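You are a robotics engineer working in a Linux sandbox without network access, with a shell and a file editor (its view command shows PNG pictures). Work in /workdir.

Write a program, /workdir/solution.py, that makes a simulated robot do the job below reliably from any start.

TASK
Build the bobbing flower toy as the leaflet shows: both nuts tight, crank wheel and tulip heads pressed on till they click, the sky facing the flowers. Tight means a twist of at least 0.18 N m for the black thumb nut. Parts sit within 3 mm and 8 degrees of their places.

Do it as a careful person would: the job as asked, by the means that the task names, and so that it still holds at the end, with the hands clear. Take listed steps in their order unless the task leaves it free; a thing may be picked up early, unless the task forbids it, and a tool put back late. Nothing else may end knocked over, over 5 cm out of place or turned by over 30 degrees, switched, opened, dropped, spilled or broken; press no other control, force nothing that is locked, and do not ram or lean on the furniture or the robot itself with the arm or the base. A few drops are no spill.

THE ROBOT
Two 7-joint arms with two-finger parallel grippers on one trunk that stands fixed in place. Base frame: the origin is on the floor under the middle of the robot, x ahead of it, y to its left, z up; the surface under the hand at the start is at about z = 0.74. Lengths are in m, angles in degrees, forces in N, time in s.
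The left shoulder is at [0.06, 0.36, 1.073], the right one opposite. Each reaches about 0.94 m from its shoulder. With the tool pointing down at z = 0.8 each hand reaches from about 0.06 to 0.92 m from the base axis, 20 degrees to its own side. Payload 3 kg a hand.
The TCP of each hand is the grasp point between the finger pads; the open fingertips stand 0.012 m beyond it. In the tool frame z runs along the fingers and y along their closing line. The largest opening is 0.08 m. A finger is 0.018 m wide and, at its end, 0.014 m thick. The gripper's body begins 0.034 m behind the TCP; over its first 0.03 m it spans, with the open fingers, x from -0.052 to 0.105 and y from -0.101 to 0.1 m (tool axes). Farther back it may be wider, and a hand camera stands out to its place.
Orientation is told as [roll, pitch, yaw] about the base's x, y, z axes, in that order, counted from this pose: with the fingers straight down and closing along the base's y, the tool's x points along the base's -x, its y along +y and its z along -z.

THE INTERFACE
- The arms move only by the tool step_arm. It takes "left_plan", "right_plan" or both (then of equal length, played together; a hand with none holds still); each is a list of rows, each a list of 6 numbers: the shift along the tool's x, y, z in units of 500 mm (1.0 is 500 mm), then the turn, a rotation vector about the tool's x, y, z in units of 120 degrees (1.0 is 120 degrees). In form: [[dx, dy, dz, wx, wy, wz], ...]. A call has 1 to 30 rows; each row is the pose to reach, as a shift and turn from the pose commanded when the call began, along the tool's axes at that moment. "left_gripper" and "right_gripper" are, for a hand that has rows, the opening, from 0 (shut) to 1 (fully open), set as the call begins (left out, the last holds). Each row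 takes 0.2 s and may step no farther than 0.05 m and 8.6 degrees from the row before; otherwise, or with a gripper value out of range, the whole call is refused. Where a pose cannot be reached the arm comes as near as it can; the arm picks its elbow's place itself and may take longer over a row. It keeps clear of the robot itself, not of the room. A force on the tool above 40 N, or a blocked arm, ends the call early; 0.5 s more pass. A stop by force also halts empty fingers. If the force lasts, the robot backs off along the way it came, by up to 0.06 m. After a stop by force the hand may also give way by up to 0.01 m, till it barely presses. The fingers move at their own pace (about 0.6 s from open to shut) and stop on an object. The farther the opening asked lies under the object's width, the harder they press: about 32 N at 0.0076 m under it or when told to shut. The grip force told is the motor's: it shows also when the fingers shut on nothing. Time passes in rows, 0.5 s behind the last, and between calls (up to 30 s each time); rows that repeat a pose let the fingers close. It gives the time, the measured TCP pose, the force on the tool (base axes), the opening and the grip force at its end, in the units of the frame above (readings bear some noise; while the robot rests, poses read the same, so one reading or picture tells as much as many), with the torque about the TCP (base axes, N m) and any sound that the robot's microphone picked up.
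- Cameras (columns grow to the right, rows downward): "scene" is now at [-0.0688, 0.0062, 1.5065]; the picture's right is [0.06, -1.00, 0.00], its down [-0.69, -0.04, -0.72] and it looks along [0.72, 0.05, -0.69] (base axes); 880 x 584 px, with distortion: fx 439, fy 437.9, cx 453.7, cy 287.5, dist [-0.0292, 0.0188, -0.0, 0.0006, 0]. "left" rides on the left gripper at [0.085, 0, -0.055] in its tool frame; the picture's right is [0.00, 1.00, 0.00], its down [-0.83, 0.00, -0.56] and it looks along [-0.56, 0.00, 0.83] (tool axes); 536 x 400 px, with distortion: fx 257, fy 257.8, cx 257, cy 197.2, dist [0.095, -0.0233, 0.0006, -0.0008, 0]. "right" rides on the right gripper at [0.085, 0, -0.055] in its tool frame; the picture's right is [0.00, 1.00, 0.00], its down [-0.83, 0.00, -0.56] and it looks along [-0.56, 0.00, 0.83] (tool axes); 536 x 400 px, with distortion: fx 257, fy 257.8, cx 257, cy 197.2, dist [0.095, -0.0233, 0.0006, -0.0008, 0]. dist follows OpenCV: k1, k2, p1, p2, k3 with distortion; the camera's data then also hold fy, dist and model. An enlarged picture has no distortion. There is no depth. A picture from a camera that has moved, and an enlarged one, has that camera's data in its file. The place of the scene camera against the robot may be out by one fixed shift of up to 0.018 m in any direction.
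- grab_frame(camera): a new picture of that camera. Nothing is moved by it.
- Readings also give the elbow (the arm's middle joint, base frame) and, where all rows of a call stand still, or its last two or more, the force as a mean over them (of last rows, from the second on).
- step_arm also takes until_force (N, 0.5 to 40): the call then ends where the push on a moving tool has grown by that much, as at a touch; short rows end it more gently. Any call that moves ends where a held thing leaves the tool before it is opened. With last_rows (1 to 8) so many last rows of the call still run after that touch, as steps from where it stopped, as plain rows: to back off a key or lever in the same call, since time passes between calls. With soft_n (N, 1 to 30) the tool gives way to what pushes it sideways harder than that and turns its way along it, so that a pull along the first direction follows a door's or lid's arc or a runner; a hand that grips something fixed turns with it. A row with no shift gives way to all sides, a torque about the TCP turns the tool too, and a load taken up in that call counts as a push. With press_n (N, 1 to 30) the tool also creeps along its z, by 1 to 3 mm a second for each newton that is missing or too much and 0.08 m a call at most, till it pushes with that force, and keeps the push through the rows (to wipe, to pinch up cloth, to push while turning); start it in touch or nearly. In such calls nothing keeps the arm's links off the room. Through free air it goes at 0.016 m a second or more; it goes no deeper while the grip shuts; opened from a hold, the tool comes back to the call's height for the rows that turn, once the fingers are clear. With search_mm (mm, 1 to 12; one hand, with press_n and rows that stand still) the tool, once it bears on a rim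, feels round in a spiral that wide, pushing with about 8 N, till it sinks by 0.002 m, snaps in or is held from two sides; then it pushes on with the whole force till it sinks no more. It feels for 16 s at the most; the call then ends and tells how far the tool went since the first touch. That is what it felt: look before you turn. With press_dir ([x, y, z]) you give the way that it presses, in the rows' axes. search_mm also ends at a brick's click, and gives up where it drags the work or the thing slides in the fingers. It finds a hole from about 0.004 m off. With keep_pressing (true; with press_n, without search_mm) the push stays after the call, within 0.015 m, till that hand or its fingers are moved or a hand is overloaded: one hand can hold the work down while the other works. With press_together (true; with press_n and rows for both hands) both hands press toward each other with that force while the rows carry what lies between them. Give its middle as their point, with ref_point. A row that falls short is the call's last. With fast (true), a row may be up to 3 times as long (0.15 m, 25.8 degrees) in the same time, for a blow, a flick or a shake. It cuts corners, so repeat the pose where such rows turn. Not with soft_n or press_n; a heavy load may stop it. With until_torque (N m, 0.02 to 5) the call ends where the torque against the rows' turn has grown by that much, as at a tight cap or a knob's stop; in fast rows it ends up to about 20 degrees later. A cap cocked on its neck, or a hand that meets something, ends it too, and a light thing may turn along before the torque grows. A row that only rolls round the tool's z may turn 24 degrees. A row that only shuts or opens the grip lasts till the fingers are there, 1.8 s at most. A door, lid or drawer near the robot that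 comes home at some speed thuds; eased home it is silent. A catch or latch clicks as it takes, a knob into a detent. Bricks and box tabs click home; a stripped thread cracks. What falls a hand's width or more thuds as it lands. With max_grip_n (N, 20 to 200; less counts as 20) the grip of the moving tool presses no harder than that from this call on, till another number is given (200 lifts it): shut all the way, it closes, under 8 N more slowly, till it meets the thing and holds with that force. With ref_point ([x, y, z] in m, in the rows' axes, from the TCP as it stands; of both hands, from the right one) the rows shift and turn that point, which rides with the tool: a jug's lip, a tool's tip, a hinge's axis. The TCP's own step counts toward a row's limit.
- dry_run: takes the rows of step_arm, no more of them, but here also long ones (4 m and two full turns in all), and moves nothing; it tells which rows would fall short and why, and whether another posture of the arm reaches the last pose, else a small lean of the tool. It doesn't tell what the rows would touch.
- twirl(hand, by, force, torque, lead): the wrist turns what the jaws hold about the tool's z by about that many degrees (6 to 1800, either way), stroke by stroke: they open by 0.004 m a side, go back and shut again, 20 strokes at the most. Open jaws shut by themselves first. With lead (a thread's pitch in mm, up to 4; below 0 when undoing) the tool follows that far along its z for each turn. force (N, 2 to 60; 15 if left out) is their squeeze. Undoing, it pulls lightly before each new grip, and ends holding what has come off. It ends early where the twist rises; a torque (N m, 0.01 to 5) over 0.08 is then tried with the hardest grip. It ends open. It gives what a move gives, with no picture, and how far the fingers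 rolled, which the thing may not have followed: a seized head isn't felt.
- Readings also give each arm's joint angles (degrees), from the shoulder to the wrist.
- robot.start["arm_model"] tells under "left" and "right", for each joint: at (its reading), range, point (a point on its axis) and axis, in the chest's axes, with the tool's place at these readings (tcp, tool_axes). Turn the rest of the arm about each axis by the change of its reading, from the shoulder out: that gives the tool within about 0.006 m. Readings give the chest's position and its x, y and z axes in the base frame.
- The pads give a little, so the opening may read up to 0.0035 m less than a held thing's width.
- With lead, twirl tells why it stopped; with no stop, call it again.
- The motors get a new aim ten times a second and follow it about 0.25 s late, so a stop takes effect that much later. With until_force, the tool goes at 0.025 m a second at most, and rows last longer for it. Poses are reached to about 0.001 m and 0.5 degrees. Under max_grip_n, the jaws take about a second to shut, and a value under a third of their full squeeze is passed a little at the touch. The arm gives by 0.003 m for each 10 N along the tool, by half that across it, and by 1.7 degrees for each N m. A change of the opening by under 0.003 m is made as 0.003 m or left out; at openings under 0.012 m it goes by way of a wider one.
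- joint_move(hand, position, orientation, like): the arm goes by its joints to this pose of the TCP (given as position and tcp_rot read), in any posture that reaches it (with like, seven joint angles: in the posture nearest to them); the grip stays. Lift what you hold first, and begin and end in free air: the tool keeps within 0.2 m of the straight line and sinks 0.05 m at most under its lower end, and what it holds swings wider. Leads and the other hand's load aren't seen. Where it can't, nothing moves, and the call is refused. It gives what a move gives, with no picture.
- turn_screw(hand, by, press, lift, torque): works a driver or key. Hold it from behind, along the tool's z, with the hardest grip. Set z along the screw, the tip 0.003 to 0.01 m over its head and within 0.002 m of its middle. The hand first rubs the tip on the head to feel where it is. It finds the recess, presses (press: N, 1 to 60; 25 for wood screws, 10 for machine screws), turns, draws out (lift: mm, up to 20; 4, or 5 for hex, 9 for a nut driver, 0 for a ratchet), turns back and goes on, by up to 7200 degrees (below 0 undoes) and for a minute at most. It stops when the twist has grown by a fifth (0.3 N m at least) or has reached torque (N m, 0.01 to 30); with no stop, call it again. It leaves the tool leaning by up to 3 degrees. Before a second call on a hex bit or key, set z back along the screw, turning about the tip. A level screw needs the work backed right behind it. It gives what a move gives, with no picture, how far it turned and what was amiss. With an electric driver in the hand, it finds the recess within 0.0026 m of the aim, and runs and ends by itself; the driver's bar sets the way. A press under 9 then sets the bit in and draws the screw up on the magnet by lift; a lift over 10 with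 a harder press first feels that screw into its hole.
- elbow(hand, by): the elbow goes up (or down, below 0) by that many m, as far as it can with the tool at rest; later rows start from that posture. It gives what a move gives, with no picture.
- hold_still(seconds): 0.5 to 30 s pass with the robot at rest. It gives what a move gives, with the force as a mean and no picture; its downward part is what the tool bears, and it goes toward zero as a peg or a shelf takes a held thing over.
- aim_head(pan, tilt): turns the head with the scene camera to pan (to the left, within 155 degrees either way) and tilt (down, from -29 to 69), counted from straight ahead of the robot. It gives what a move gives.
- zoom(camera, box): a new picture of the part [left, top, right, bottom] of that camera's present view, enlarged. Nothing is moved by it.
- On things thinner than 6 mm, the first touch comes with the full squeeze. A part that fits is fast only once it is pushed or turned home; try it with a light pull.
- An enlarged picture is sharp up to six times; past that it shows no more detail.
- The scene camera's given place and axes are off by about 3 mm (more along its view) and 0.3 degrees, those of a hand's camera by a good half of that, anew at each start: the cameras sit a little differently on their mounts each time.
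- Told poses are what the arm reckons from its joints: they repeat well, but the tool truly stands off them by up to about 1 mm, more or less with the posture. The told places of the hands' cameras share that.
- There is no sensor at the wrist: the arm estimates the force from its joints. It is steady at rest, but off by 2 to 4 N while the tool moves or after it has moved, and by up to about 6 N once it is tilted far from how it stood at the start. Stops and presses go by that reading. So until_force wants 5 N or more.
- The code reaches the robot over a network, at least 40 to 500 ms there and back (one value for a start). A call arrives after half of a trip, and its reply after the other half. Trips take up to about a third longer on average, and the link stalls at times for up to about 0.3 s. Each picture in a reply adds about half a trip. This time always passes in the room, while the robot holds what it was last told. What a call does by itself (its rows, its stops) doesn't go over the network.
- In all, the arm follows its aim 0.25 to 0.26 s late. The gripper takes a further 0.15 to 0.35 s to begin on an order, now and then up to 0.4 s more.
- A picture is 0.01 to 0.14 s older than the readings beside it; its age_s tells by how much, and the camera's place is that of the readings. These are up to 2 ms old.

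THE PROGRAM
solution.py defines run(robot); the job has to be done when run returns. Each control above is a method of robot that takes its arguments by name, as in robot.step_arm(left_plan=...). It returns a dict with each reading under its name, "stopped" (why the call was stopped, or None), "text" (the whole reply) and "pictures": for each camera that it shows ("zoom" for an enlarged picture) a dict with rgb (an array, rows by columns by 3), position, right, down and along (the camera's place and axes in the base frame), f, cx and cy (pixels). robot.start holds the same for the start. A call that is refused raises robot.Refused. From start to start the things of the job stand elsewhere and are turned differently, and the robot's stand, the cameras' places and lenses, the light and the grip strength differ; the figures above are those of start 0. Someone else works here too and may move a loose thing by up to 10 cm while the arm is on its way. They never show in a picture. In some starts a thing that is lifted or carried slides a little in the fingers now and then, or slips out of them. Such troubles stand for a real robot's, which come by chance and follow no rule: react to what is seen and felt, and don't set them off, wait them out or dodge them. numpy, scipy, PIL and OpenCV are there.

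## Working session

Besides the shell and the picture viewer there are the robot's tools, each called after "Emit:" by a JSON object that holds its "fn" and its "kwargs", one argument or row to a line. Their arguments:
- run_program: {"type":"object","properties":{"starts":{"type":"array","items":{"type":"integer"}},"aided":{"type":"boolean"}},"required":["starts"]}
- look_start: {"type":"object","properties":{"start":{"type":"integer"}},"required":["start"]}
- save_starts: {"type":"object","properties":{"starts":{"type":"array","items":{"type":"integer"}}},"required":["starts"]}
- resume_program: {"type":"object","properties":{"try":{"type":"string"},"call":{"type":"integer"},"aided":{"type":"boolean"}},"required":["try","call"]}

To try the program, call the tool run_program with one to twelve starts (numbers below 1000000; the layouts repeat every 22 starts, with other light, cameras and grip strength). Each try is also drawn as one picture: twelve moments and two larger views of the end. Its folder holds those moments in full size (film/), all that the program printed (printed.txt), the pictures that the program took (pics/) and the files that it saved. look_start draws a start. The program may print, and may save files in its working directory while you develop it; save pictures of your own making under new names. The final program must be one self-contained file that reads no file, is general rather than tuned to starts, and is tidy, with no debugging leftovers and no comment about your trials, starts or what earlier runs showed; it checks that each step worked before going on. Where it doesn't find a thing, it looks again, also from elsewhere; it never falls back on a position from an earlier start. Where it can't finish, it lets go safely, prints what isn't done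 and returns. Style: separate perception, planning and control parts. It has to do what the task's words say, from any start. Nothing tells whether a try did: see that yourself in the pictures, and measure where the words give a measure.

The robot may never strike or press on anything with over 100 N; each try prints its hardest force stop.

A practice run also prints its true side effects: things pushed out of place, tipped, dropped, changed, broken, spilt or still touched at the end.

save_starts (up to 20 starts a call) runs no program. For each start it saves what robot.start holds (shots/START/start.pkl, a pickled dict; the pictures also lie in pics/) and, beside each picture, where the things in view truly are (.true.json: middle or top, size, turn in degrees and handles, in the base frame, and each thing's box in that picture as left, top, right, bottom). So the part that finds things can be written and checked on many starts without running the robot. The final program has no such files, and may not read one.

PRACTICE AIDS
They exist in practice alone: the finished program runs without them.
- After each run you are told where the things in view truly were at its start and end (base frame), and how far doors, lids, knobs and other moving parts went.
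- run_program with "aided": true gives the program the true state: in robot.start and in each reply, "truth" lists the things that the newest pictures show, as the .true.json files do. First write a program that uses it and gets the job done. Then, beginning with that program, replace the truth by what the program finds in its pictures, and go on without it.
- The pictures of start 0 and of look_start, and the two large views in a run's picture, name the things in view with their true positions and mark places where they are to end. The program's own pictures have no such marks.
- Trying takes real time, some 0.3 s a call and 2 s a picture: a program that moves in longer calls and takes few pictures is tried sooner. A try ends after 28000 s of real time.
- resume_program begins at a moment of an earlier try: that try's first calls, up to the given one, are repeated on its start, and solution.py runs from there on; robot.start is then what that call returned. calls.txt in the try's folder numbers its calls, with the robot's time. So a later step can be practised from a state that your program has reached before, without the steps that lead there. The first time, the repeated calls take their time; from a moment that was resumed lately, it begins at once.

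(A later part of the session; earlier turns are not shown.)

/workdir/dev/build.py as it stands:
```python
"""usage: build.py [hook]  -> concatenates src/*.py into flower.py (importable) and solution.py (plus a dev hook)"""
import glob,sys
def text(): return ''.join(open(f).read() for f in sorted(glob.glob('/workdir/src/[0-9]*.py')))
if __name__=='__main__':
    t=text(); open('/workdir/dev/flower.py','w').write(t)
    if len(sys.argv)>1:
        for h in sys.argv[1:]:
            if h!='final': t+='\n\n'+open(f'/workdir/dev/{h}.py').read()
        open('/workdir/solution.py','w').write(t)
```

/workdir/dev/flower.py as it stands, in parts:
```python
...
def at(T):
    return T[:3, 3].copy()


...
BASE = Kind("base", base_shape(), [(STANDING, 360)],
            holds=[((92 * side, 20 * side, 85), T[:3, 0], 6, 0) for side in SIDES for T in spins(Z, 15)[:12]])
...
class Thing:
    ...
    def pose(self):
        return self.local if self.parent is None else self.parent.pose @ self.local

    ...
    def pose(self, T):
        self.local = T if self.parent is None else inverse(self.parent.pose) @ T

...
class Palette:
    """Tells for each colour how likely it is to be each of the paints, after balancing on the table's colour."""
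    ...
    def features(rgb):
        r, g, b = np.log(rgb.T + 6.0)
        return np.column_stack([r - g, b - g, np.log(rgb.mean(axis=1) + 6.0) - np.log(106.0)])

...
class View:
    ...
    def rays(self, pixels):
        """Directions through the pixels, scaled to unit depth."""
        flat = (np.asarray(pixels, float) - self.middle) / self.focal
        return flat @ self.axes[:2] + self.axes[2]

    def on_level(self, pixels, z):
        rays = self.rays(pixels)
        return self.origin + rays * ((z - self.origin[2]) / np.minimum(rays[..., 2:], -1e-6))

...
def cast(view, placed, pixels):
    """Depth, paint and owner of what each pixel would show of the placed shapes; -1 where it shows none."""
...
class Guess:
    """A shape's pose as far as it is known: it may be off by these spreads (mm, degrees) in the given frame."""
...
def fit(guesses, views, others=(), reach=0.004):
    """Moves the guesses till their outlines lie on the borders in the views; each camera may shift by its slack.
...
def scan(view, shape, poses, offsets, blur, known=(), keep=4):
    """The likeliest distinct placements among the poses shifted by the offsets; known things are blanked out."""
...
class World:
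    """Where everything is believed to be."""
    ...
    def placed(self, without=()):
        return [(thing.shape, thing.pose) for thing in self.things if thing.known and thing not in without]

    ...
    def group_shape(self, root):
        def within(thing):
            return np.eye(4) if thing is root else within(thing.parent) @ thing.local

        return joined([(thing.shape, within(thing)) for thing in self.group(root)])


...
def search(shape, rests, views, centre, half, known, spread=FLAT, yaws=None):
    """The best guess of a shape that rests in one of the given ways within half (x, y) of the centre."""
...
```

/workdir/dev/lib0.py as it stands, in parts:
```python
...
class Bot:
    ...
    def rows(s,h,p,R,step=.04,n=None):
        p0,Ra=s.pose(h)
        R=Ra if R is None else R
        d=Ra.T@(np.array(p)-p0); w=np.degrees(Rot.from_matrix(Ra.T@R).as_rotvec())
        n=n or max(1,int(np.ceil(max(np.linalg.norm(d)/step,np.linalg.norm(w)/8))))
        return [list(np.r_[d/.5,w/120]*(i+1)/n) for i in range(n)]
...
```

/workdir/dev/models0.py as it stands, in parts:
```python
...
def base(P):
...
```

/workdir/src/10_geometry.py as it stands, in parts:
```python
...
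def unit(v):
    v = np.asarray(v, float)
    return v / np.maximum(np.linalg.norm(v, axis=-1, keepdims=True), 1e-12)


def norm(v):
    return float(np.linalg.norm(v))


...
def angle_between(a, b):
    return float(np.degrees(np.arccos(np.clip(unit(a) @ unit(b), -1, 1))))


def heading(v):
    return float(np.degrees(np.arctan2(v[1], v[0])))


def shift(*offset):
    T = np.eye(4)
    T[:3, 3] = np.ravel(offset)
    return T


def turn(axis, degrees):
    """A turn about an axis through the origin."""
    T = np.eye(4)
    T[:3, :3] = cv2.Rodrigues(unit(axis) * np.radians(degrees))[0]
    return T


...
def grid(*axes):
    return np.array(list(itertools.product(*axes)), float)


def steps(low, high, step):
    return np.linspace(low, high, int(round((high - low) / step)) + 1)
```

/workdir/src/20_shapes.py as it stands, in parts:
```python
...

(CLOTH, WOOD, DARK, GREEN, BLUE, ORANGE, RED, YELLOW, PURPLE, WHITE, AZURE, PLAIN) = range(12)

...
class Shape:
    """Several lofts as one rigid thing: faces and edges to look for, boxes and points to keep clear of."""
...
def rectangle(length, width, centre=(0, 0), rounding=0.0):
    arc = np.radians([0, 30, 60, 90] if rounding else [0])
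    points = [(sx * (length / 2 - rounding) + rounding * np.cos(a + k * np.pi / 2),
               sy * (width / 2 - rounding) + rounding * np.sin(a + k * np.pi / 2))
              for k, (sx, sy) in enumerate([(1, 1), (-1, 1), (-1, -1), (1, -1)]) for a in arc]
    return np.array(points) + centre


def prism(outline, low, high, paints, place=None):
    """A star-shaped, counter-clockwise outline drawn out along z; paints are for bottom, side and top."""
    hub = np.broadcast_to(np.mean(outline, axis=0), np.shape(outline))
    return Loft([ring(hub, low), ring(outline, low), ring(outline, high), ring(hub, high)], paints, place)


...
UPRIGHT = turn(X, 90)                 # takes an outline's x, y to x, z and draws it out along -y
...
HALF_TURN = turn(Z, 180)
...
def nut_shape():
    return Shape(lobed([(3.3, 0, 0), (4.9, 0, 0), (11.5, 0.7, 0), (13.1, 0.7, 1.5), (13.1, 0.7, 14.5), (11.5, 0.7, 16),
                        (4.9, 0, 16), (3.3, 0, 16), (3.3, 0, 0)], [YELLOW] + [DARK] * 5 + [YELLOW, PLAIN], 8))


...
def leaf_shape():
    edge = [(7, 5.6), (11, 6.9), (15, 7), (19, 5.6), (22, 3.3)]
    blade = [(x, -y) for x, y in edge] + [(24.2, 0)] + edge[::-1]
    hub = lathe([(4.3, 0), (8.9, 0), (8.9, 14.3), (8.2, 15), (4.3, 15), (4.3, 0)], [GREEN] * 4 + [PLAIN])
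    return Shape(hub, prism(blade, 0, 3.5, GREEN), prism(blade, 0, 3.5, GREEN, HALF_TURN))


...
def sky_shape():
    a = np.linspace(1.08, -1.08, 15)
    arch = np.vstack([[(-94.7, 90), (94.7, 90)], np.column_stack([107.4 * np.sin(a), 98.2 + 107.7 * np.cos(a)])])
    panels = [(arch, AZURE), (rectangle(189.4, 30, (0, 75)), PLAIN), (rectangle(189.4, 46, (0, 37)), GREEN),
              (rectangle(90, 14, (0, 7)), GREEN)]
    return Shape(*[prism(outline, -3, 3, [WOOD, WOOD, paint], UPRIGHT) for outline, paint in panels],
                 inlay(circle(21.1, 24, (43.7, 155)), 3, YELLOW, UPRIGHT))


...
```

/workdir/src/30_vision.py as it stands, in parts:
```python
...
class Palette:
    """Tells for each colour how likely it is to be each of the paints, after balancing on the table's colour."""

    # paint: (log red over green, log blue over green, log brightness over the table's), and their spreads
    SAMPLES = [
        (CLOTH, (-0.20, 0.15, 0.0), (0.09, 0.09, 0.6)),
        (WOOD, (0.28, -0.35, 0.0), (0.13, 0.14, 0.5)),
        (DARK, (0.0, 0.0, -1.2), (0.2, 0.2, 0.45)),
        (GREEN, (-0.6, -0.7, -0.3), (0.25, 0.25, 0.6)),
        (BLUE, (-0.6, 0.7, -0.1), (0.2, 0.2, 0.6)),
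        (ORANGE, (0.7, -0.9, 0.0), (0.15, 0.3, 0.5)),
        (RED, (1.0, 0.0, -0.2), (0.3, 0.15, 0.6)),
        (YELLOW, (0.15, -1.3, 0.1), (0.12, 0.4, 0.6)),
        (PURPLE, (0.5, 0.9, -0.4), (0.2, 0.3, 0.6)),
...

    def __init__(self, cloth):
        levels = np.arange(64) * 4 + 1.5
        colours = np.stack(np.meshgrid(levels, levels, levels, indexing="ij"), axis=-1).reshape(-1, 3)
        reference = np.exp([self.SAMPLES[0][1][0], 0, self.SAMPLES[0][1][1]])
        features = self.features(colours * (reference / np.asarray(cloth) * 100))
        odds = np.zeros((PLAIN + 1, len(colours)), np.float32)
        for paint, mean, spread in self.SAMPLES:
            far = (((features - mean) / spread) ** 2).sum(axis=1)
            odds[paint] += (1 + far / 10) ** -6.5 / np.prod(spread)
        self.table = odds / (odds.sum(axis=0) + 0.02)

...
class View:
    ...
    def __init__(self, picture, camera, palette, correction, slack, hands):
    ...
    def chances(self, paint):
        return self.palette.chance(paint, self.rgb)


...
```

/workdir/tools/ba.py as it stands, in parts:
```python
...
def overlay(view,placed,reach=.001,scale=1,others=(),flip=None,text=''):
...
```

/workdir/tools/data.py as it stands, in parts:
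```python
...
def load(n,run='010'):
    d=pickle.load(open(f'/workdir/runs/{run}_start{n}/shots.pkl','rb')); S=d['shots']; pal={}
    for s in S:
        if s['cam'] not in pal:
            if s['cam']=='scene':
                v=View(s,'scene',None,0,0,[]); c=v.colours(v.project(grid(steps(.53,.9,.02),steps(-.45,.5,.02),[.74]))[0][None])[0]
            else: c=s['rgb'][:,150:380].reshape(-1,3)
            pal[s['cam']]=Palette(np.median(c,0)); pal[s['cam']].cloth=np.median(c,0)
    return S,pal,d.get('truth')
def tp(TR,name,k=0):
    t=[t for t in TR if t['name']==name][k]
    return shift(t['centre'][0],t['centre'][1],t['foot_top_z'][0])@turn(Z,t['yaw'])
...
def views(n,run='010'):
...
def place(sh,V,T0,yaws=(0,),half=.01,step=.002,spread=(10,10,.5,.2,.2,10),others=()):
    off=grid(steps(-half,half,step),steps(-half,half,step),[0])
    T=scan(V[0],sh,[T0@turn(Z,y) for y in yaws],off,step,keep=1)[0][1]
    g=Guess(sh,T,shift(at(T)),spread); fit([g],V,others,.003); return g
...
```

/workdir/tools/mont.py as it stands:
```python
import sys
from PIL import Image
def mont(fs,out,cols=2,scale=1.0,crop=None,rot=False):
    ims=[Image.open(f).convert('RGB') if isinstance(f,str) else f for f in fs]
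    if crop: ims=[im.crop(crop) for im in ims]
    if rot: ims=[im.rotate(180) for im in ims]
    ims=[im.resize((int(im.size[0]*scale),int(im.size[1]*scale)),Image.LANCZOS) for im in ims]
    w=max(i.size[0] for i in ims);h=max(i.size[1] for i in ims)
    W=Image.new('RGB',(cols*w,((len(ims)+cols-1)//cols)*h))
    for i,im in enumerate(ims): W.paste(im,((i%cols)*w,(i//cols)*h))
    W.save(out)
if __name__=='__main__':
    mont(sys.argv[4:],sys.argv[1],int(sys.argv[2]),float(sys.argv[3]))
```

View /workdir/pics/a.png

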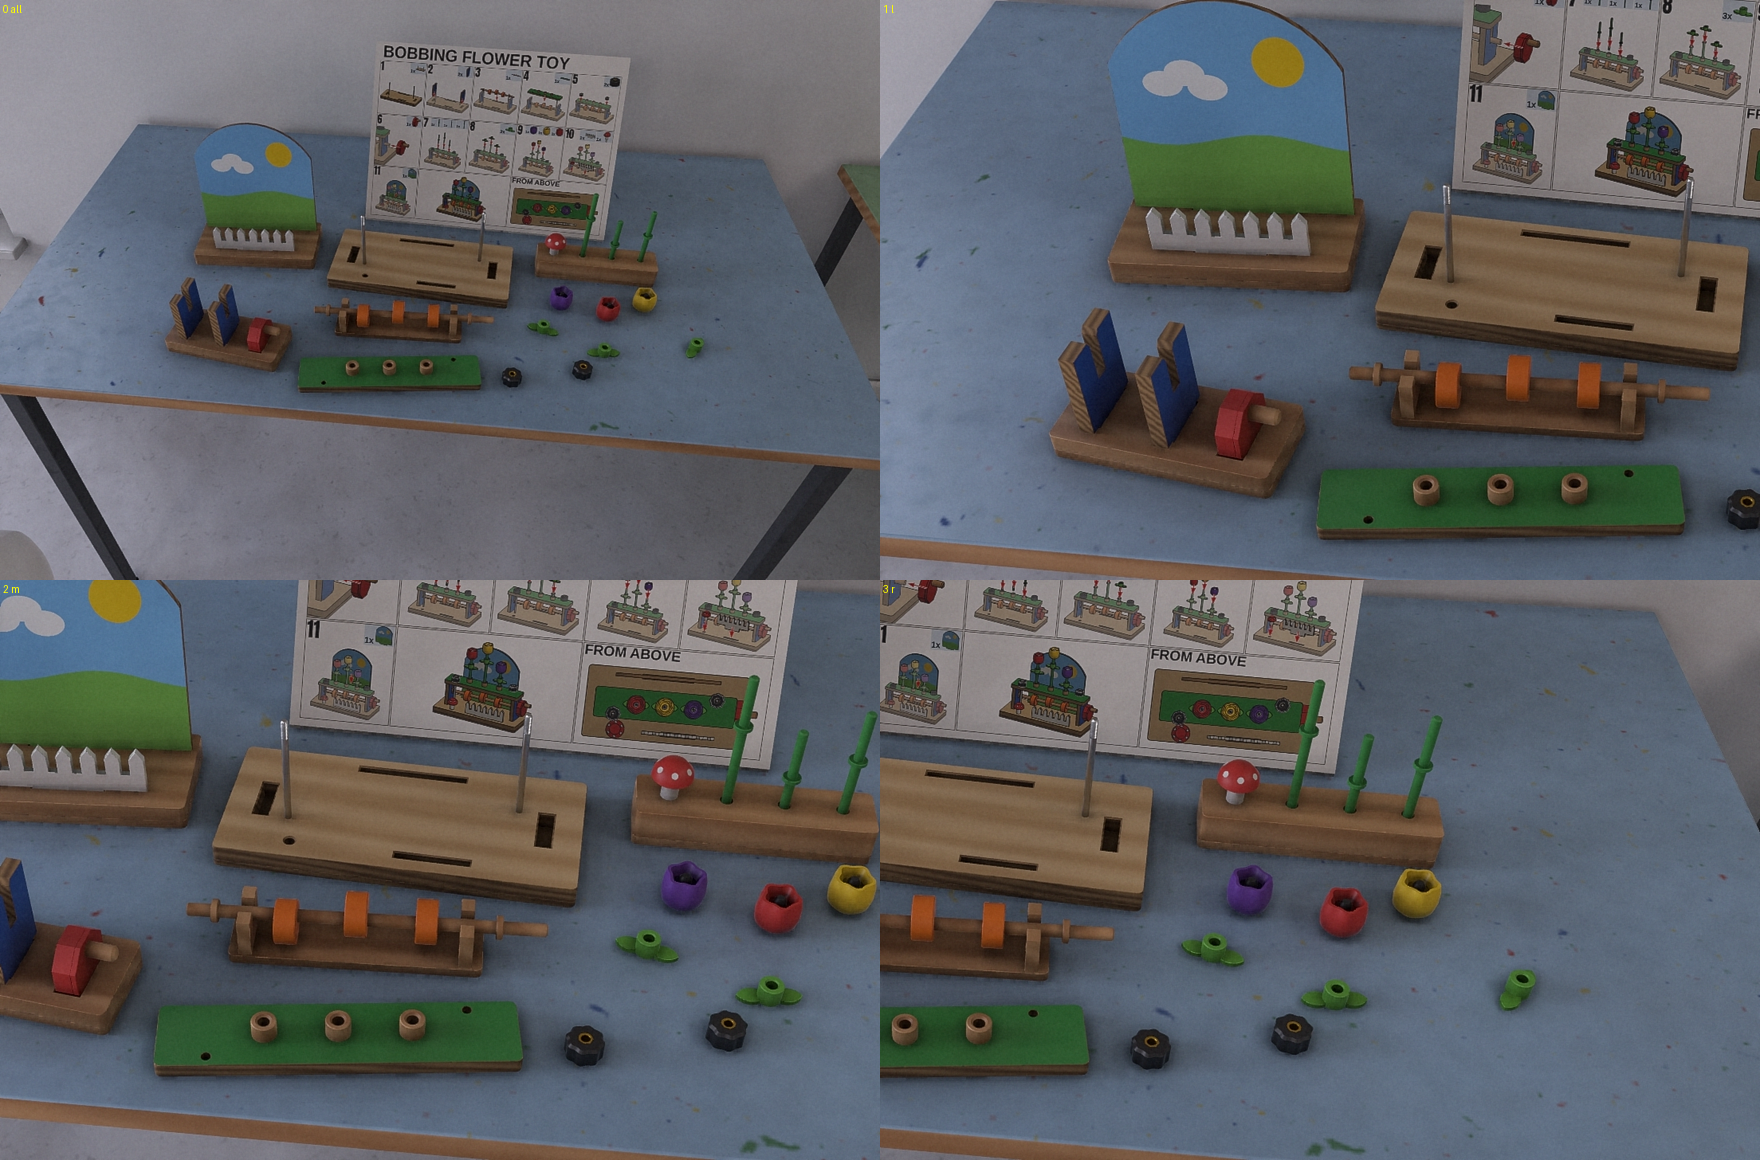

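```bash
cd /workdir && python dev/build.py && cat > /tmp/t9.py <<'E'
import sys; sys.path.insert(0,'/workdir/tools')
from data import *
import time,pickle
out=[]; W={}
for n in (1,4,5,8,9,10):
    V,TR,mt=views(n); w=World(); t=time.time(); msg=[]
    hv=[x for x in V if x.tag=='base']
    g=place(BASE.shape,hv[:3],tp(TR,'crank toy base'),(0,),.004); w.base.pose=g.pose
    v=V[2]; v.slack=1e-4
    T=scan(v,BASE.shape,[g.pose],grid(steps(-.03,.03,.003),steps(-.03,.03,.003),[0]),.003,keep=1)[0][1]
    gh=Guess(BASE.shape,T,shift(at(T)),(15,15,8,0,0,1)); fit([gh],[v],(),.005); c=at(g.pose)-at(gh.pose); msg.append(str(c*1000))
    for x in V[:4]: x.origin=x.origin+c; x.slack=.002
    D={}
    for tt in TR: D.setdefault(tt['name'],[]).append(tt)
    def cen(name,k=0): return np.array(D[name][k]['centre'])
    spots={'cradle':(cen('camshaft'),2,'camshaft'),'wall rack':((cen('blue side wall')+cen('blue side wall',1))/2+[0,-.03,0],1,'wall'),'sky rack':((cen('white fence')+cen('sky board'))/2,1,'sky'),'stem rack':(cen('short green stem')+[0,.023,0],3,'stems'),'deck':(cen('green deck'),2,'deck')}
    for th in [t for t in w.things if t.parent is None and t is not w.base]:
        sh=w.group_shape(th) if th in w.racks else th.shape
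        if th.kind.name in spots:
            c,i,tag=spots[th.kind.name]; g=search(sh,[(th.kind.rests[0][0],0)],[V[i]]+[x for x in V if x.tag==tag][:2],c,(.04,.04),w.placed(),yaws=steps(-130,-50,4))
        else: g=search(sh,th.kind.rests[:1],[V[3],V[0]],(.70,-.23),(.18,.16),w.placed())
        if g: th.pose=g.pose
        msg.append(f'{th.kind.name[:6]} {g.score:.2f}/{g.support:.2f}' if g else th.kind.name+' -')
    print(n,round(time.time()-t,1),' | '.join(msg),flush=True)
    out.append(overlay(V[0],w.placed(),.002,flip=False).crop((40,100,840,460))); W[n]=([t.pose if t.known else None for t in w.things],V[0].origin)
pickle.dump(W,open('/workdir/dev/W.pkl','wb'))
mont(out,'/workdir/pics/a.png',2)
E
python /tmp/t9.py
```

```text
1 6.9 [-0.61 13.69  9.48] | cradle 0.56/0.81 | wall r 0.59/0.75 | sky ra 0.38/0.76 | stem r 0.63/0.69 | deck 0.68/0.92 | red tu 0.83/0.92 | yellow 0.81/0.82 | purple 0.91/0.97 | nut 0.46/0.92 | nut 0.46/0.87 | leaf p 0.89/0.96 | leaf p 0.86/0.97 | leaf p 0.81/0.99
4 6.2 [-6.62 -3.26  9.47] | cradle 0.62/0.82 | wall r 0.37/0.61 | sky ra 0.63/0.78 | stem r 0.62/0.72 | deck 0.63/0.89 | red tu 0.90/0.93 | yellow 0.85/0.93 | purple 0.86/0.91 | nut 0.40/0.83 | nut 0.40/0.82 | leaf p 0.89/0.96 | leaf p 0.88/0.95 | leaf p 0.84/0.96
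5 7.0 [ -7.59 -11.91  10.43] | cradle 0.46/0.82 | wall r 0.35/0.66 | sky ra 0.23/0.65 | stem r 0.64/0.72 | deck 0.47/0.91 | red tu 0.84/0.94 | yellow 0.79/0.94 | purple 0.87/0.99 | nut 0.37/0.88 | nut 0.33/0.90 | leaf p 0.89/0.94 | leaf p 0.86/0.95 | leaf p 0.84/0.96
8 6.9 [-0.88 -7.77  7.79] | cradle 0.58/0.80 | wall r 0.45/0.61 | sky ra 0.37/0.76 | stem r 0.65/0.72 | deck 0.68/0.94 | red tu 0.90/0.93 | yellow 0.85/0.93 | purple 0.90/0.95 | nut 0.36/0.79 | nut 0.33/0.79 | leaf p 0.89/0.98 | leaf p 0.87/0.99 | leaf p 0.86/0.98
9 7.5 [11.4  -1.45  7.2 ] | cradle 0.57/0.73 | wall r 0.43/0.68 | sky ra 0.17/0.64 | stem r 0.57/0.72 | deck 0.67/0.98 | red tu 0.85/0.87 | yellow 0.79/0.88 | purple 0.89/0.89 | nut 0.36/0.82 | nut 0.25/0.73 | leaf p 0.85/0.96 | leaf p 0.85/0.95 | leaf p 0.84/0.93
10 6.9 [6.25 6.28 9.84] | cradle 0.61/0.84 | wall r 0.45/0.61 | sky ra 0.62/0.75 | stem r 0.62/0.71 | deck 0.65/0.89 | red tu 0.85/0.90 | yellow 0.82/0.89 | purple 0.88/0.96 | nut 0.53/0.97 | nut 0.51/0.92 | leaf p 0.89/0.97 | leaf p 0.86/0.95 | leaf p 0.84/0.92
```

View /workdir/pics/a.png

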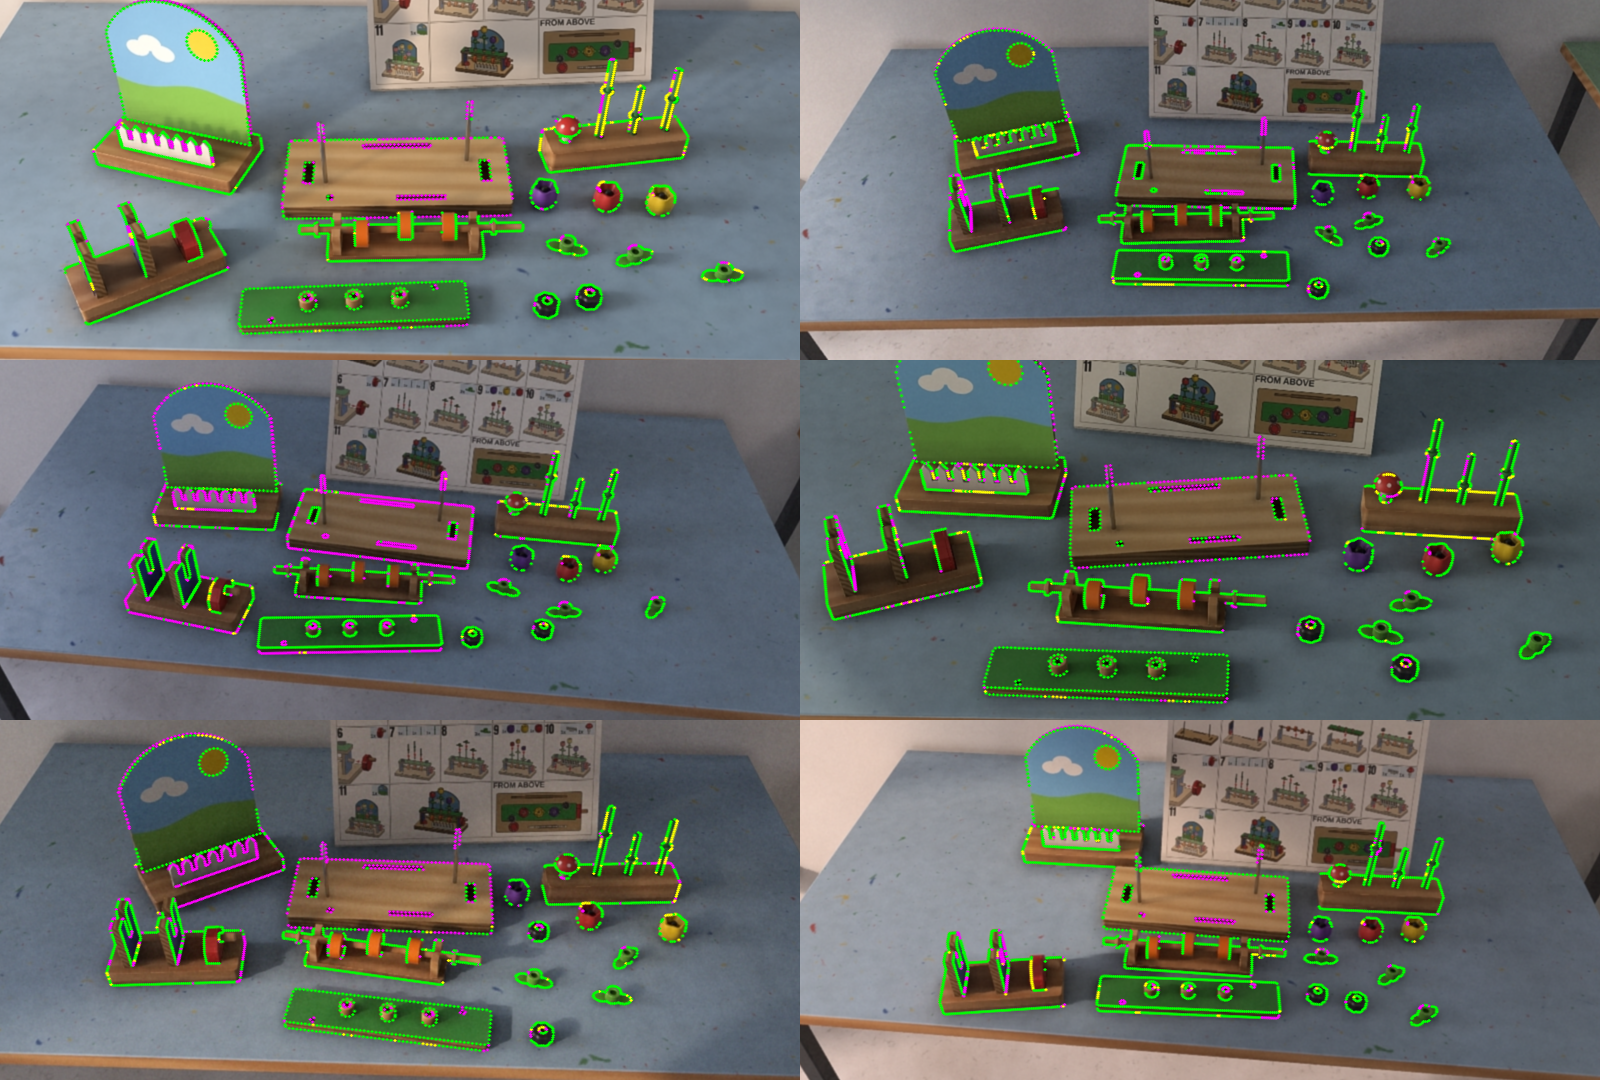

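```bash
cd /workdir && cat > tools/label.py <<'E'
import sys; sys.path.insert(0,'/workdir/tools')
from data import *
import pickle
W=pickle.load(open('/workdir/dev/W.pkl','rb')); rows=[]
for n in W:
    V,TR,mt=views(n); w=World(); poses,org=W[n]
    for th,T in zip(w.things,poses):
        if th.parent is None: th.pose=T
    for x in V[:4]: x.origin=org
    for v in V:
        if v.tag=='fingers': continue
        H,Wd=v.rgb.shape[:2]; s=3; px=grid(np.arange(0,H,s),np.arange(0,Wd,s))[:,::-1]; sh=(len(range(0,H,s)),len(range(0,Wd,s)))
        d,p,o=cast(v,w.placed()+v.hands,px)
        tb=v.on_level(px,.74); bare=(o<0)&(tb[:,0]>.54)&(tb[:,0]<.93)&(np.abs(tb[:,1])<.55)
        lab=np.where(o>=0,o*16+p,np.where(bare,1000*16,-1)).reshape(sh).astype(np.float32)
        r=1+2*int(max(1,round(.0018*v.focal/np.median(d[o>=0])/s))) if (o>=0).any() else 3
        k=np.ones((r,r),'u1'); ok=((cv2.erode(lab,k)==cv2.dilate(lab,k))&(lab>=0)).ravel()
        rgb=v.rgb[::s,::s].reshape(-1,3); lab=lab.ravel().astype(int)
        for L in np.unique(lab[ok]):
            i=np.flatnonzero(ok&(lab==L)); i=np.random.permutation(i)[:60]; own=L//16
            name='table' if own==1000 else w.things[own].kind.name if own<len(w.things) else 'finger'
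            rows.append((n,v.camera,name,L%16,rgb[i],v.palette.cloth))
pickle.dump(rows,open('/workdir/dev/labels.pkl','wb'))
E
python tools/label.py && cat > /tmp/t10.py <<'E'
import sys; sys.path.insert(0,'/workdir/tools')
from data import *
R=pickle.load(open('/workdir/dev/labels.pkl','rb')); N='CLOTH WOOD DARK GREEN BLUE ORANGE RED YELLOW PURPLE WHITE AZURE PLAIN'.split()
print({(r[0],r[1]):tuple(r[5].round().astype(int).tolist()) for r in R})
G={}
for n,cam,name,p,rgb,cl in R:
    f=Palette.features(rgb*(np.exp([-.2,0,.15])/cl*100)); G.setdefault((N[p],name),[]).append(f)
for k in sorted(G):
    if k[0]=='PLAIN': continue
    f=np.vstack(G[k]); q=np.percentile(f,[10,50,90],axis=0); print(k,len(f),'r',q[:,0],'b',q[:,1],'v',q[:,2])
E
python /tmp/t10.py
```

```text
{(1, 'scene'): (113, 120, 113), (1, 'left'): (137, 151, 161), (1, 'right'): (99, 110, 119), (4, 'scene'): (75, 79, 83), (4, 'left'): (118, 123, 132), (4, 'right'): (83, 94, 108), (5, 'scene'): (79, 83, 82), (5, 'left'): (108, 122, 143), (5, 'right'): (103, 113, 125), (8, 'scene'): (78, 83, 77), (8, 'left'): (120, 128, 134), (8, 'right'): (96, 106, 114), (9, 'scene'): (92, 93, 83), (9, 'left'): (108, 119, 132), (9, 'right'): (99, 107, 119), (10, 'scene'): (93, 94, 93), (10, 'left'): (152, 163, 172), (10, 'right'): (86, 95, 103)}
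('AZURE', 'sky') 2867 r [-0.46 -0.39 -0.28] b [0.18 0.23 0.41] v [-0.27  0.08  0.48]
('BLUE', 'wall') 2873 r [-0.58 -0.37 -0.12] b [0.48 0.61 0.7 ] v [-1.25 -0.81 -0.16]
('CLOTH', 'table') 15900 r [-0.21 -0.17 -0.12] b [0.08 0.13 0.18] v [-0.52 -0.18  0.15]
('DARK', 'base') 6252 r [0.18 0.26 0.35] b [-0.48 -0.36 -0.25] v [-2.13 -1.71 -1.29]
('DARK', 'deck') 603 r [0.13 0.3  0.41] b [-0.49 -0.35 -0.11] v [-2.58 -2.07 -1.5 ]
('DARK', 'finger') 1636 r [-0.04 -0.    0.04] b [-0.04  0.    0.05] v [-1.25 -1.06 -0.87]
('DARK', 'nut') 3670 r [-0.15 -0.07 -0.  ] b [0.01 0.1  0.23] v [-1.4  -1.01 -0.67]
('GREEN', 'deck') 4922 r [-0.76 -0.65 -0.5 ] b [-0.64 -0.54 -0.42] v [-0.81 -0.52 -0.24]
('GREEN', 'leaf pair') 3656 r [-0.62 -0.54 -0.47] b [-0.92 -0.77 -0.62] v [-0.86 -0.47 -0.09]
('GREEN', 'long stem') 3504 r [-0.78 -0.68 -0.59] b [-0.71 -0.64 -0.51] v [-0.92 -0.69 -0.33]
('GREEN', 'medium stem') 2022 r [-0.79 -0.7  -0.63] b [-0.7  -0.63 -0.51] v [-0.82 -0.57 -0.27]
('GREEN', 'short stem') 2132 r [-0.78 -0.7  -0.62] b [-0.71 -0.64 -0.54] v [-0.92 -0.66 -0.35]
('GREEN', 'sky') 5069 r [-0.44 -0.38 -0.33] b [-0.76 -0.72 -0.57] v [-0.73 -0.4   0.03]
('ORANGE', 'camshaft') 7309 r [0.54 0.61 0.69] b [-1.12 -0.87 -0.62] v [-0.84 -0.32  0.05]
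('PURPLE', 'purple tulip') 4367 r [0.28 0.38 0.49] b [0.65 0.78 0.92] v [-0.89 -0.47 -0.06]
('RED', 'crank wheel') 2887 r [0.78 0.96 1.11] b [-0.18 -0.05  0.09] v [-1.45 -0.85 -0.36]
('RED', 'red tulip') 2378 r [0.86 0.99 1.08] b [-0.07 -0.    0.14] v [-0.92 -0.54 -0.15]
('RED', 'toadstool') 4357 r [0.36 0.91 1.05] b [-0.09 -0.03  0.08] v [-0.71 -0.39  0.12]
('WHITE', 'base') 4010 r [-0.09 -0.04  0.01] b [-0.02  0.03  0.08] v [-0.53 -0.21  0.23]
('WHITE', 'fence') 4578 r [-0.07 -0.01  0.02] b [-0.05 -0.02  0.12] v [-0.3   0.07  0.53]
('WHITE', 'finger') 1071 r [-0.08 -0.04 -0.  ] b [-0.02  0.02  0.07] v [-0.05  0.1   0.29]
('WHITE', 'toadstool') 1396 r [0.01 0.04 0.08] b [-0.09 -0.05 -0.01] v [-0.45 -0.25  0.15]
('WOOD', 'base') 11760 r [0.1  0.15 0.23] b [-0.36 -0.29 -0.2 ] v [-0.95 -0.17  0.15]
('WOOD', 'camshaft') 6534 r [0.2  0.27 0.36] b [-0.42 -0.32 -0.22] v [-0.85 -0.45 -0.01]
('WOOD', 'cradle') 7727 r [0.19 0.26 0.35] b [-0.42 -0.32 -0.23] v [-1.09 -0.56 -0.06]
('WOOD', 'crank wheel') 1211 r [0.15 0.2  0.26] b [-0.35 -0.27 -0.16] v [-0.82 -0.49 -0.09]
('WOOD', 'deck') 3823 r [0.12 0.19 0.26] b [-0.43 -0.3  -0.19] v [-0.83 -0.36  0.08]
('WOOD', 'sky') 85 r [0.09 0.2  0.23] b [-0.35 -0.31 -0.15] v [-0.67 -0.25 -0.09]
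('WOOD', 'sky rack') 7920 r [0.15 0.22 0.28] b [-0.4  -0.31 -0.2 ] v [-0.97 -0.52 -0.12]
('WOOD', 'stem rack') 7025 r [0.17 0.23 0.28] b [-0.38 -0.32 -0.21] v [-0.66 -0.35 -0.1 ]
('WOOD', 'wall') 2964 r [0.12 0.18 0.23] b [-0.35 -0.27 -0.16] v [-0.94 -0.48 -0.15]
('WOOD', 'wall rack') 3842 r [0.15 0.23 0.3 ] b [-0.37 -0.27 -0.12] v [-1.04 -0.63 -0.15]
('YELLOW', 'sky') 1828 r [0.03 0.1  0.14] b [-1.61 -1.46 -0.97] v [-0.47 -0.14  0.14]
('YELLOW', 'yellow tulip') 1525 r [0.05 0.12 0.16] b [-1.37 -1.17 -0.92] v [-0.39 -0.05  0.24]
```

```bash
cd /workdir && python - <<'E'
import re
s=open('src/30_vision.py').read()
s=s.replace('''    def __init__(self, cloth):
        levels''','''    def __init__(self, samples):
        """The samples are colours from around the table top, which is the commonest tint among them."""
        tints = self.features(samples)[:, :2]
        alike = np.linalg.norm(tints[:, None] - tints[None], axis=2) < 0.05
        cloth = self.cloth = np.median(samples[alike[alike.sum(axis=1).argmax()]], axis=0)
        levels''')
open('src/30_vision.py','w').write(s)
s=open('tools/data.py').read()
s=s.replace("grid(steps(.53,.9,.02),steps(-.45,.5,.02),[.74])","grid(steps(.52,.94,.02),steps(-.56,.56,.02),[.74])").replace("c=s['rgb'][:,150:380].reshape(-1,3)","c=cv2.GaussianBlur(s['rgb'].astype('f4'),(0,0),.7)[::10,150:380:10].reshape(-1,3)").replace("Palette(np.median(c,0)); pal[s['cam']].cloth=np.median(c,0)","Palette(c)")
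open('tools/data.py','w').write(s)
E
python dev/build.py; python tools/label.py && python /tmp/t10.py
```

```text
{(1, 'scene'): (114, 129, 141), (1, 'left'): (137, 151, 162), (1, 'right'): (99, 110, 119), (4, 'scene'): (75, 86, 100), (4, 'left'): (118, 124, 134), (4, 'right'): (83, 95, 108), (5, 'scene'): (82, 94, 110), (5, 'left'): (108, 123, 144), (5, 'right'): (103, 113, 125), (8, 'scene'): (77, 89, 95), (8, 'left'): (119, 129, 135), (8, 'right'): (97, 106, 114), (9, 'scene'): (90, 99, 110), (9, 'left'): (107, 119, 132), (9, 'right'): (98, 107, 119), (10, 'scene'): (90, 97, 107), (10, 'left'): (152, 163, 172), (10, 'right'): (87, 95, 103)}
('AZURE', 'sky') 2867 r [-0.4  -0.37 -0.29] b [0.17 0.22 0.26] v [-0.28  0.05  0.37]
('BLUE', 'wall') 2873 r [-0.58 -0.35 -0.1 ] b [0.45 0.59 0.66] v [-1.27 -0.84 -0.17]
('CLOTH', 'table') 15900 r [-0.2  -0.16 -0.12] b [0.08 0.12 0.15] v [-0.52 -0.18  0.11]
('DARK', 'base') 6253 r [0.2  0.27 0.36] b [-0.49 -0.37 -0.26] v [-2.15 -1.71 -1.31]
('DARK', 'deck') 601 r [0.13 0.3  0.42] b [-0.5  -0.36 -0.1 ] v [-2.59 -2.07 -1.5 ]
('DARK', 'finger') 1636 r [-0.04 -0.    0.04] b [-0.05  0.    0.05] v [-1.25 -1.06 -0.87]
('DARK', 'nut') 3670 r [-0.11 -0.04  0.01] b [-0.    0.05  0.11] v [-1.42 -1.05 -0.73]
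('GREEN', 'deck') 4922 r [-0.7  -0.64 -0.5 ] b [-0.7  -0.59 -0.42] v [-0.82 -0.56 -0.27]
('GREEN', 'leaf pair') 3656 r [-0.55 -0.51 -0.46] b [-0.97 -0.84 -0.67] v [-0.87 -0.51 -0.16]
('GREEN', 'long stem') 3504 r [-0.73 -0.67 -0.59] b [-0.71 -0.65 -0.58] v [-0.93 -0.7  -0.37]
('GREEN', 'medium stem') 2022 r [-0.75 -0.69 -0.62] b [-0.7  -0.64 -0.56] v [-0.83 -0.58 -0.31]
('GREEN', 'short stem') 2132 r [-0.75 -0.69 -0.61] b [-0.71 -0.65 -0.58] v [-0.92 -0.67 -0.37]
('GREEN', 'sky') 5069 r [-0.4  -0.37 -0.33] b [-0.78 -0.73 -0.63] v [-0.73 -0.41  0.01]
('ORANGE', 'camshaft') 7309 r [0.56 0.63 0.7 ] b [-1.14 -0.89 -0.64] v [-0.83 -0.33  0.03]
('PURPLE', 'purple tulip') 4367 r [0.31 0.4  0.5 ] b [0.65 0.77 0.82] v [-0.9 -0.5 -0.1]
('RED', 'crank wheel') 2887 r [0.82 0.99 1.13] b [-0.18 -0.07  0.  ] v [-1.44 -0.87 -0.4 ]
('RED', 'red tulip') 2378 r [0.88 1.01 1.09] b [-0.08 -0.02  0.02] v [-0.92 -0.55 -0.2 ]
('RED', 'toadstool') 4357 r [0.36 0.92 1.06] b [-0.09 -0.04  0.01] v [-0.72 -0.4   0.11]
('WHITE', 'base') 4010 r [-0.08 -0.04  0.02] b [-0.02  0.03  0.07] v [-0.53 -0.21  0.22]
('WHITE', 'fence') 4578 r [-0.03  0.    0.03] b [-0.06 -0.02  0.  ] v [-0.31  0.06  0.49]
('WHITE', 'finger') 1071 r [-0.08 -0.04 -0.  ] b [-0.02  0.02  0.06] v [-0.06  0.1   0.28]
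('WHITE', 'toadstool') 1396 r [0.01 0.04 0.08] b [-0.09 -0.05 -0.02] v [-0.45 -0.25  0.14]
('WOOD', 'base') 11760 r [0.12 0.16 0.23] b [-0.36 -0.3  -0.24] v [-0.96 -0.17  0.13]
('WOOD', 'camshaft') 6534 r [0.22 0.28 0.37] b [-0.43 -0.34 -0.28] v [-0.86 -0.47 -0.04]
('WOOD', 'cradle') 7727 r [0.21 0.28 0.36] b [-0.44 -0.34 -0.27] v [-1.11 -0.57 -0.07]
('WOOD', 'crank wheel') 1211 r [0.17 0.23 0.28] b [-0.37 -0.3  -0.25] v [-0.82 -0.5  -0.12]
('WOOD', 'deck') 3823 r [0.17 0.21 0.27] b [-0.44 -0.33 -0.26] v [-0.84 -0.37  0.06]
('WOOD', 'sky') 85 r [0.1  0.21 0.24] b [-0.35 -0.31 -0.15] v [-0.68 -0.24 -0.08]
('WOOD', 'sky rack') 7920 r [0.17 0.23 0.29] b [-0.4  -0.32 -0.25] v [-0.97 -0.52 -0.13]
('WOOD', 'stem rack') 7025 r [0.2  0.24 0.29] b [-0.38 -0.33 -0.27] v [-0.67 -0.37 -0.12]
('WOOD', 'wall') 2964 r [0.17 0.21 0.25] b [-0.38 -0.31 -0.24] v [-0.95 -0.5  -0.2 ]
('WOOD', 'wall rack') 3842 r [0.18 0.24 0.31] b [-0.37 -0.3  -0.2 ] v [-1.05 -0.65 -0.18]
('YELLOW', 'sky') 1828 r [0.04 0.13 0.16] b [-1.63 -1.49 -0.99] v [-0.47 -0.15  0.14]
('YELLOW', 'yellow tulip') 1525 r [0.11 0.14 0.16] b [-1.39 -1.23 -0.99] v [-0.4  -0.07  0.21]
```

```bash
cd /workdir && python - <<'E'
s=open('src/30_vision.py').read()
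a=s.index("        (CLOTH, (-0.20"); b=s.index("    ]\n\n    def __init__(self, samples)")
s=s[:a]+'''        (CLOTH, (-0.17, 0.125, -0.2), (0.05, 0.05, 0.55)),
        (WOOD, (0.22, -0.32, -0.35), (0.08, 0.075, 0.42)),
        (DARK, (-0.03, 0.03, -1.15), (0.08, 0.08, 0.36)),
        (DARK, (0.24, -0.33, -1.75), (0.13, 0.15, 0.4)),
        (GREEN, (-0.64, -0.6, -0.6), (0.11, 0.11, 0.45)),
        (LIME, (-0.51, -0.83, -0.45), (0.07, 0.15, 0.45)),
        (LIME, (-0.37, -0.72, -0.35), (0.06, 0.1, 0.45)),
        (BLUE, (-0.36, 0.57, -0.75), (0.2, 0.13, 0.5)),
        (ORANGE, (0.63, -0.89, -0.35), (0.1, 0.24, 0.45)),
        (RED, (0.95, -0.04, -0.6), (0.2, 0.1, 0.55)),
        (YELLOW, (0.13, -1.25, -0.1), (0.07, 0.33, 0.4)),
        (PURPLE, (0.4, 0.75, -0.5), (0.12, 0.13, 0.45)),
        (WHITE, (-0.01, -0.01, 0.05), (0.055, 0.055, 0.42)),
        (AZURE, (-0.36, 0.22, 0.1), (0.06, 0.05, 0.4)),
'''+s[b:]
s=s.replace("reference = np.exp([self.SAMPLES[0][1][0], 0, self.SAMPLES[0][1][1]])\n        features = self.features(colours * (reference / np.asarray(cloth) * 100))","features = self.features(colours * (self.BALANCED_CLOTH / cloth))")
s=s.replace("    # paint: (log red","    BALANCED_CLOTH = np.array([82.0, 100.0, 116.0])\n    # paint: (log red")
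open('src/30_vision.py','w').write(s)
s=open('src/20_shapes.py').read()
s=s.replace("(CLOTH, WOOD, DARK, GREEN, BLUE, ORANGE, RED, YELLOW, PURPLE, WHITE, AZURE, PLAIN) = range(12)","CLOTH, WOOD, DARK, GREEN, LIME, BLUE, ORANGE, RED, YELLOW, PURPLE, WHITE, AZURE, PLAIN = range(13)")
s=s.replace("[GREEN] * 4 + [PLAIN])\n    return Shape(hub, prism(blade, 0, 3.5, GREEN), prism(blade, 0, 3.5, GREEN, HALF_TURN))","[LIME] * 4 + [PLAIN])\n    return Shape(hub, prism(blade, 0, 3.5, LIME), prism(blade, 0, 3.5, LIME, HALF_TURN))")
s=s.replace("(rectangle(189.4, 46, (0, 37)), GREEN),\n              (rectangle(90, 14, (0, 7)), GREEN)]","(rectangle(189.4, 46, (0, 37)), LIME),\n              (rectangle(90, 14, (0, 7)), LIME)]")
open('src/20_shapes.py','w').write(s)
E
python dev/build.py; cat > /tmp/t11.py <<'E'
import sys; sys.path.insert(0,'/workdir/tools')
from data import *
W=pickle.load(open('/workdir/dev/W.pkl','rb'))
COL=np.array([(90,110,130),(190,150,90),(0,0,0),(0,130,40),(130,230,40),(0,0,255),(255,130,0),(255,0,0),(255,255,0),(160,0,220),(255,255,255),(80,200,255),(255,0,255)])
out=[]
for n in (1,5,9):
    V,TR,mt=views(n)
    for v in [V[0],[x for x in V if x.tag=='base'][2]]:
        ch=np.stack([v.chances(p) for p in range(13)],-1); ch[...,12]=1-ch.sum(-1)
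        im=np.clip(ch@COL,0,255).astype('u1')
        out.append(Image.fromarray(im).crop((150,30,750,430)) if v.camera=='scene' else Image.fromarray(im))
    # leaflet corners
mont(out[::2]+out[1::2],'/workdir/pics/a.png',3)
E
python /tmp/t11.py
```

```text
(no output)
```

View /workdir/pics/a.png

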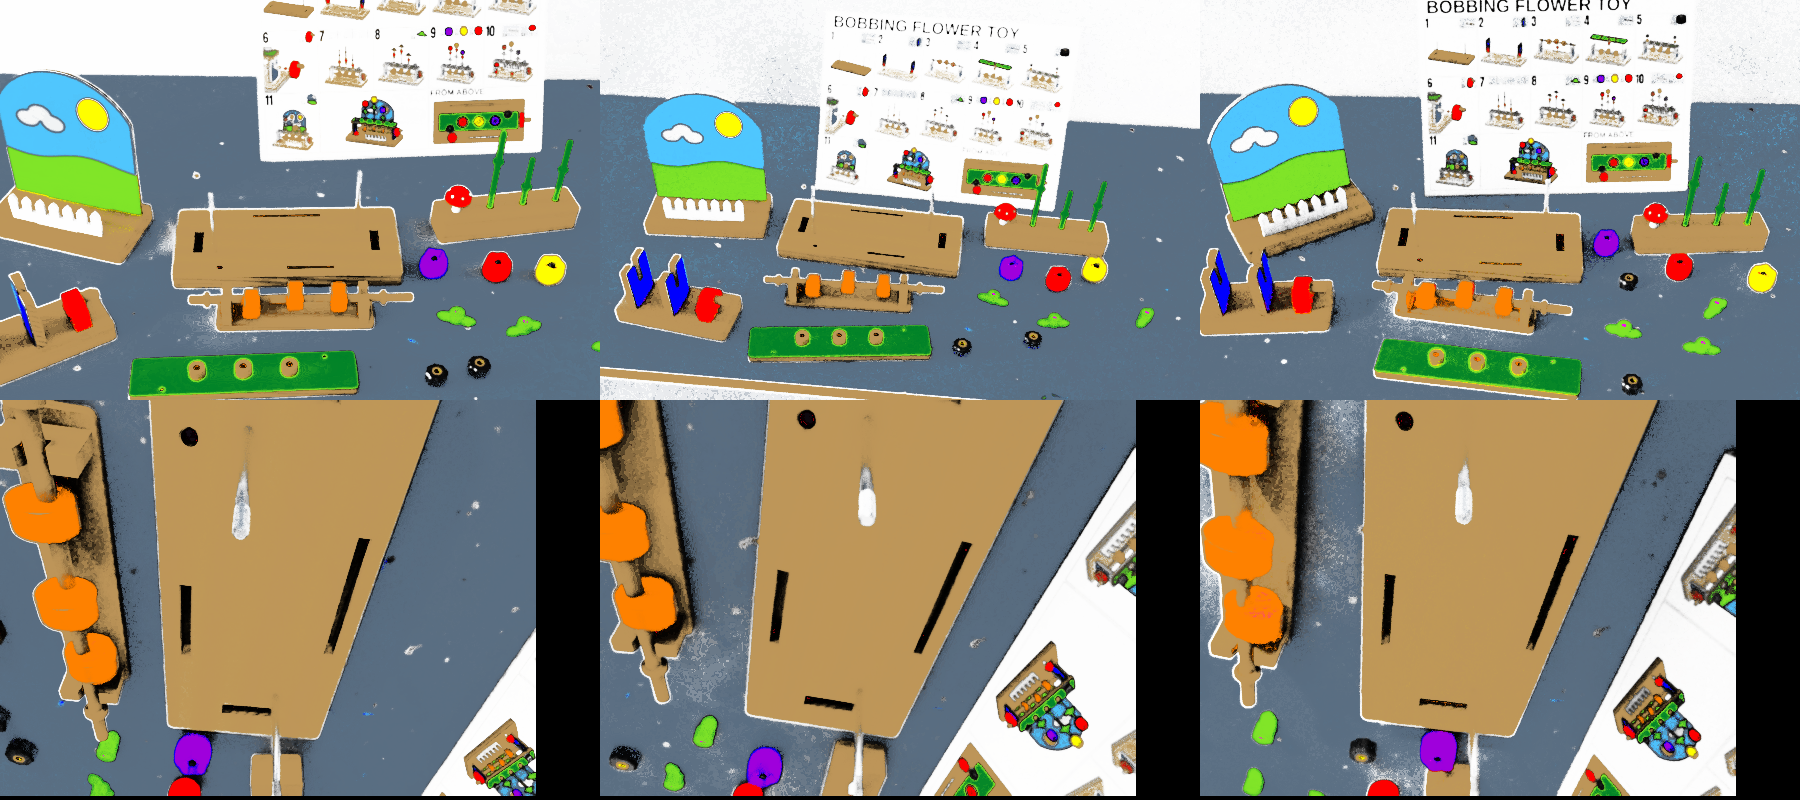

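```bash
cd /workdir && sed -i 's/\[YELLOW\] + \[DARK\] \* 5 + \[YELLOW, PLAIN\]/[WOOD] + [DARK] * 5 + [WOOD, PLAIN]/' src/20_shapes.py && python dev/build.py && cat > /tmp/t12.py <<'E'
import sys; sys.path.insert(0,'/workdir/tools')
from data import *
W=pickle.load(open('/workdir/dev/W.pkl','rb'))
V,TR,mt=views(5); v=V[0]; v.origin=W[5][1]
bl,br=v.on_level(np.array([[366,218],[604,239.]]),.74); print(bl,br,norm(br-bl))
ax=unit(br-bl); tl,tr=v.rays(np.array([[377,42],[630,57.]]))
a=v.origin+tl*((bl-v.origin)@ax/(tl@ax)); print(a)
w=norm(br-bl); s=w/norm(tr/(tr@np.cross(Z,ax))-tl/(tl@np.cross(Z,ax))); a=v.origin+s*tl/(tl@np.cross(Z,ax)); b=v.origin+s*tr/(tr@np.cross(Z,ax)); print(a,b,norm(a-bl),angle_between(a-bl,Z))
print('table',v.on_level(np.array([[138,124],[765,159.],[0,388],[879,460]]),.74))
for n in W:
    V,TR,mt=views(n); v=V[0]; v.origin=W[n][1]
    sh=Shape(prism(rectangle(w*1000,280,(0,140)),-1,1,WHITE,turn(X,-15)@UPRIGHT))
    g=search(sh,[(shift(0,0,.74),0)],[v],(1.05,0),(.12,.2),[],yaws=steps(-120,-60,4)); print(n,at(g.pose),heading(g.pose[:3,0]),g.score,g.support)
E
python /tmp/t12.py | tr '\n' ';' | sed 's/;/\n/g'; python - <<'E'
import sys; sys.path.insert(0,'/workdir/tools')
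from mont import mont
mont([f'/workdir/shots/{i}/pics/000_scene.png' for i in range(22)],'/workdir/pics/a.png',6,.36)
E
```

```text
[0.95 0.17 0.74] [ 0.93 -0.26  0.74] 0.42103025349008544
[1.1  0.16 1.  ]
[1.1  0.16 1.  ] [ 1.08 -0.26  1.  ] 0.3003100794883572 30.505195654415097
table [[ 1.23  0.7   0.74]
 [ 1.22 -0.6   0.74]
 [ 0.5   0.62  0.74]
 [ 0.51 -0.56  0.74]]
1 [ 1.01 -0.11  0.74] -85.60406929516326 0.60450506 0.5590062111801242
4 [ 0.96 -0.08  0.74] -93.70388860119664 0.42392758 0.43434343434343436
5 [ 0.94 -0.04  0.74] -92.86511988785865 0.40744638 0.4258373205741627
8 [1.   0.   0.74] -97.47682248820696 0.6308238 0.6585365853658537
9 [ 0.95 -0.07  0.74] -85.7091575350299 0.41156048 0.5
10 [ 1.02 -0.13  0.74] -89.04782498092652 0.159573 0.19704433497536947
```

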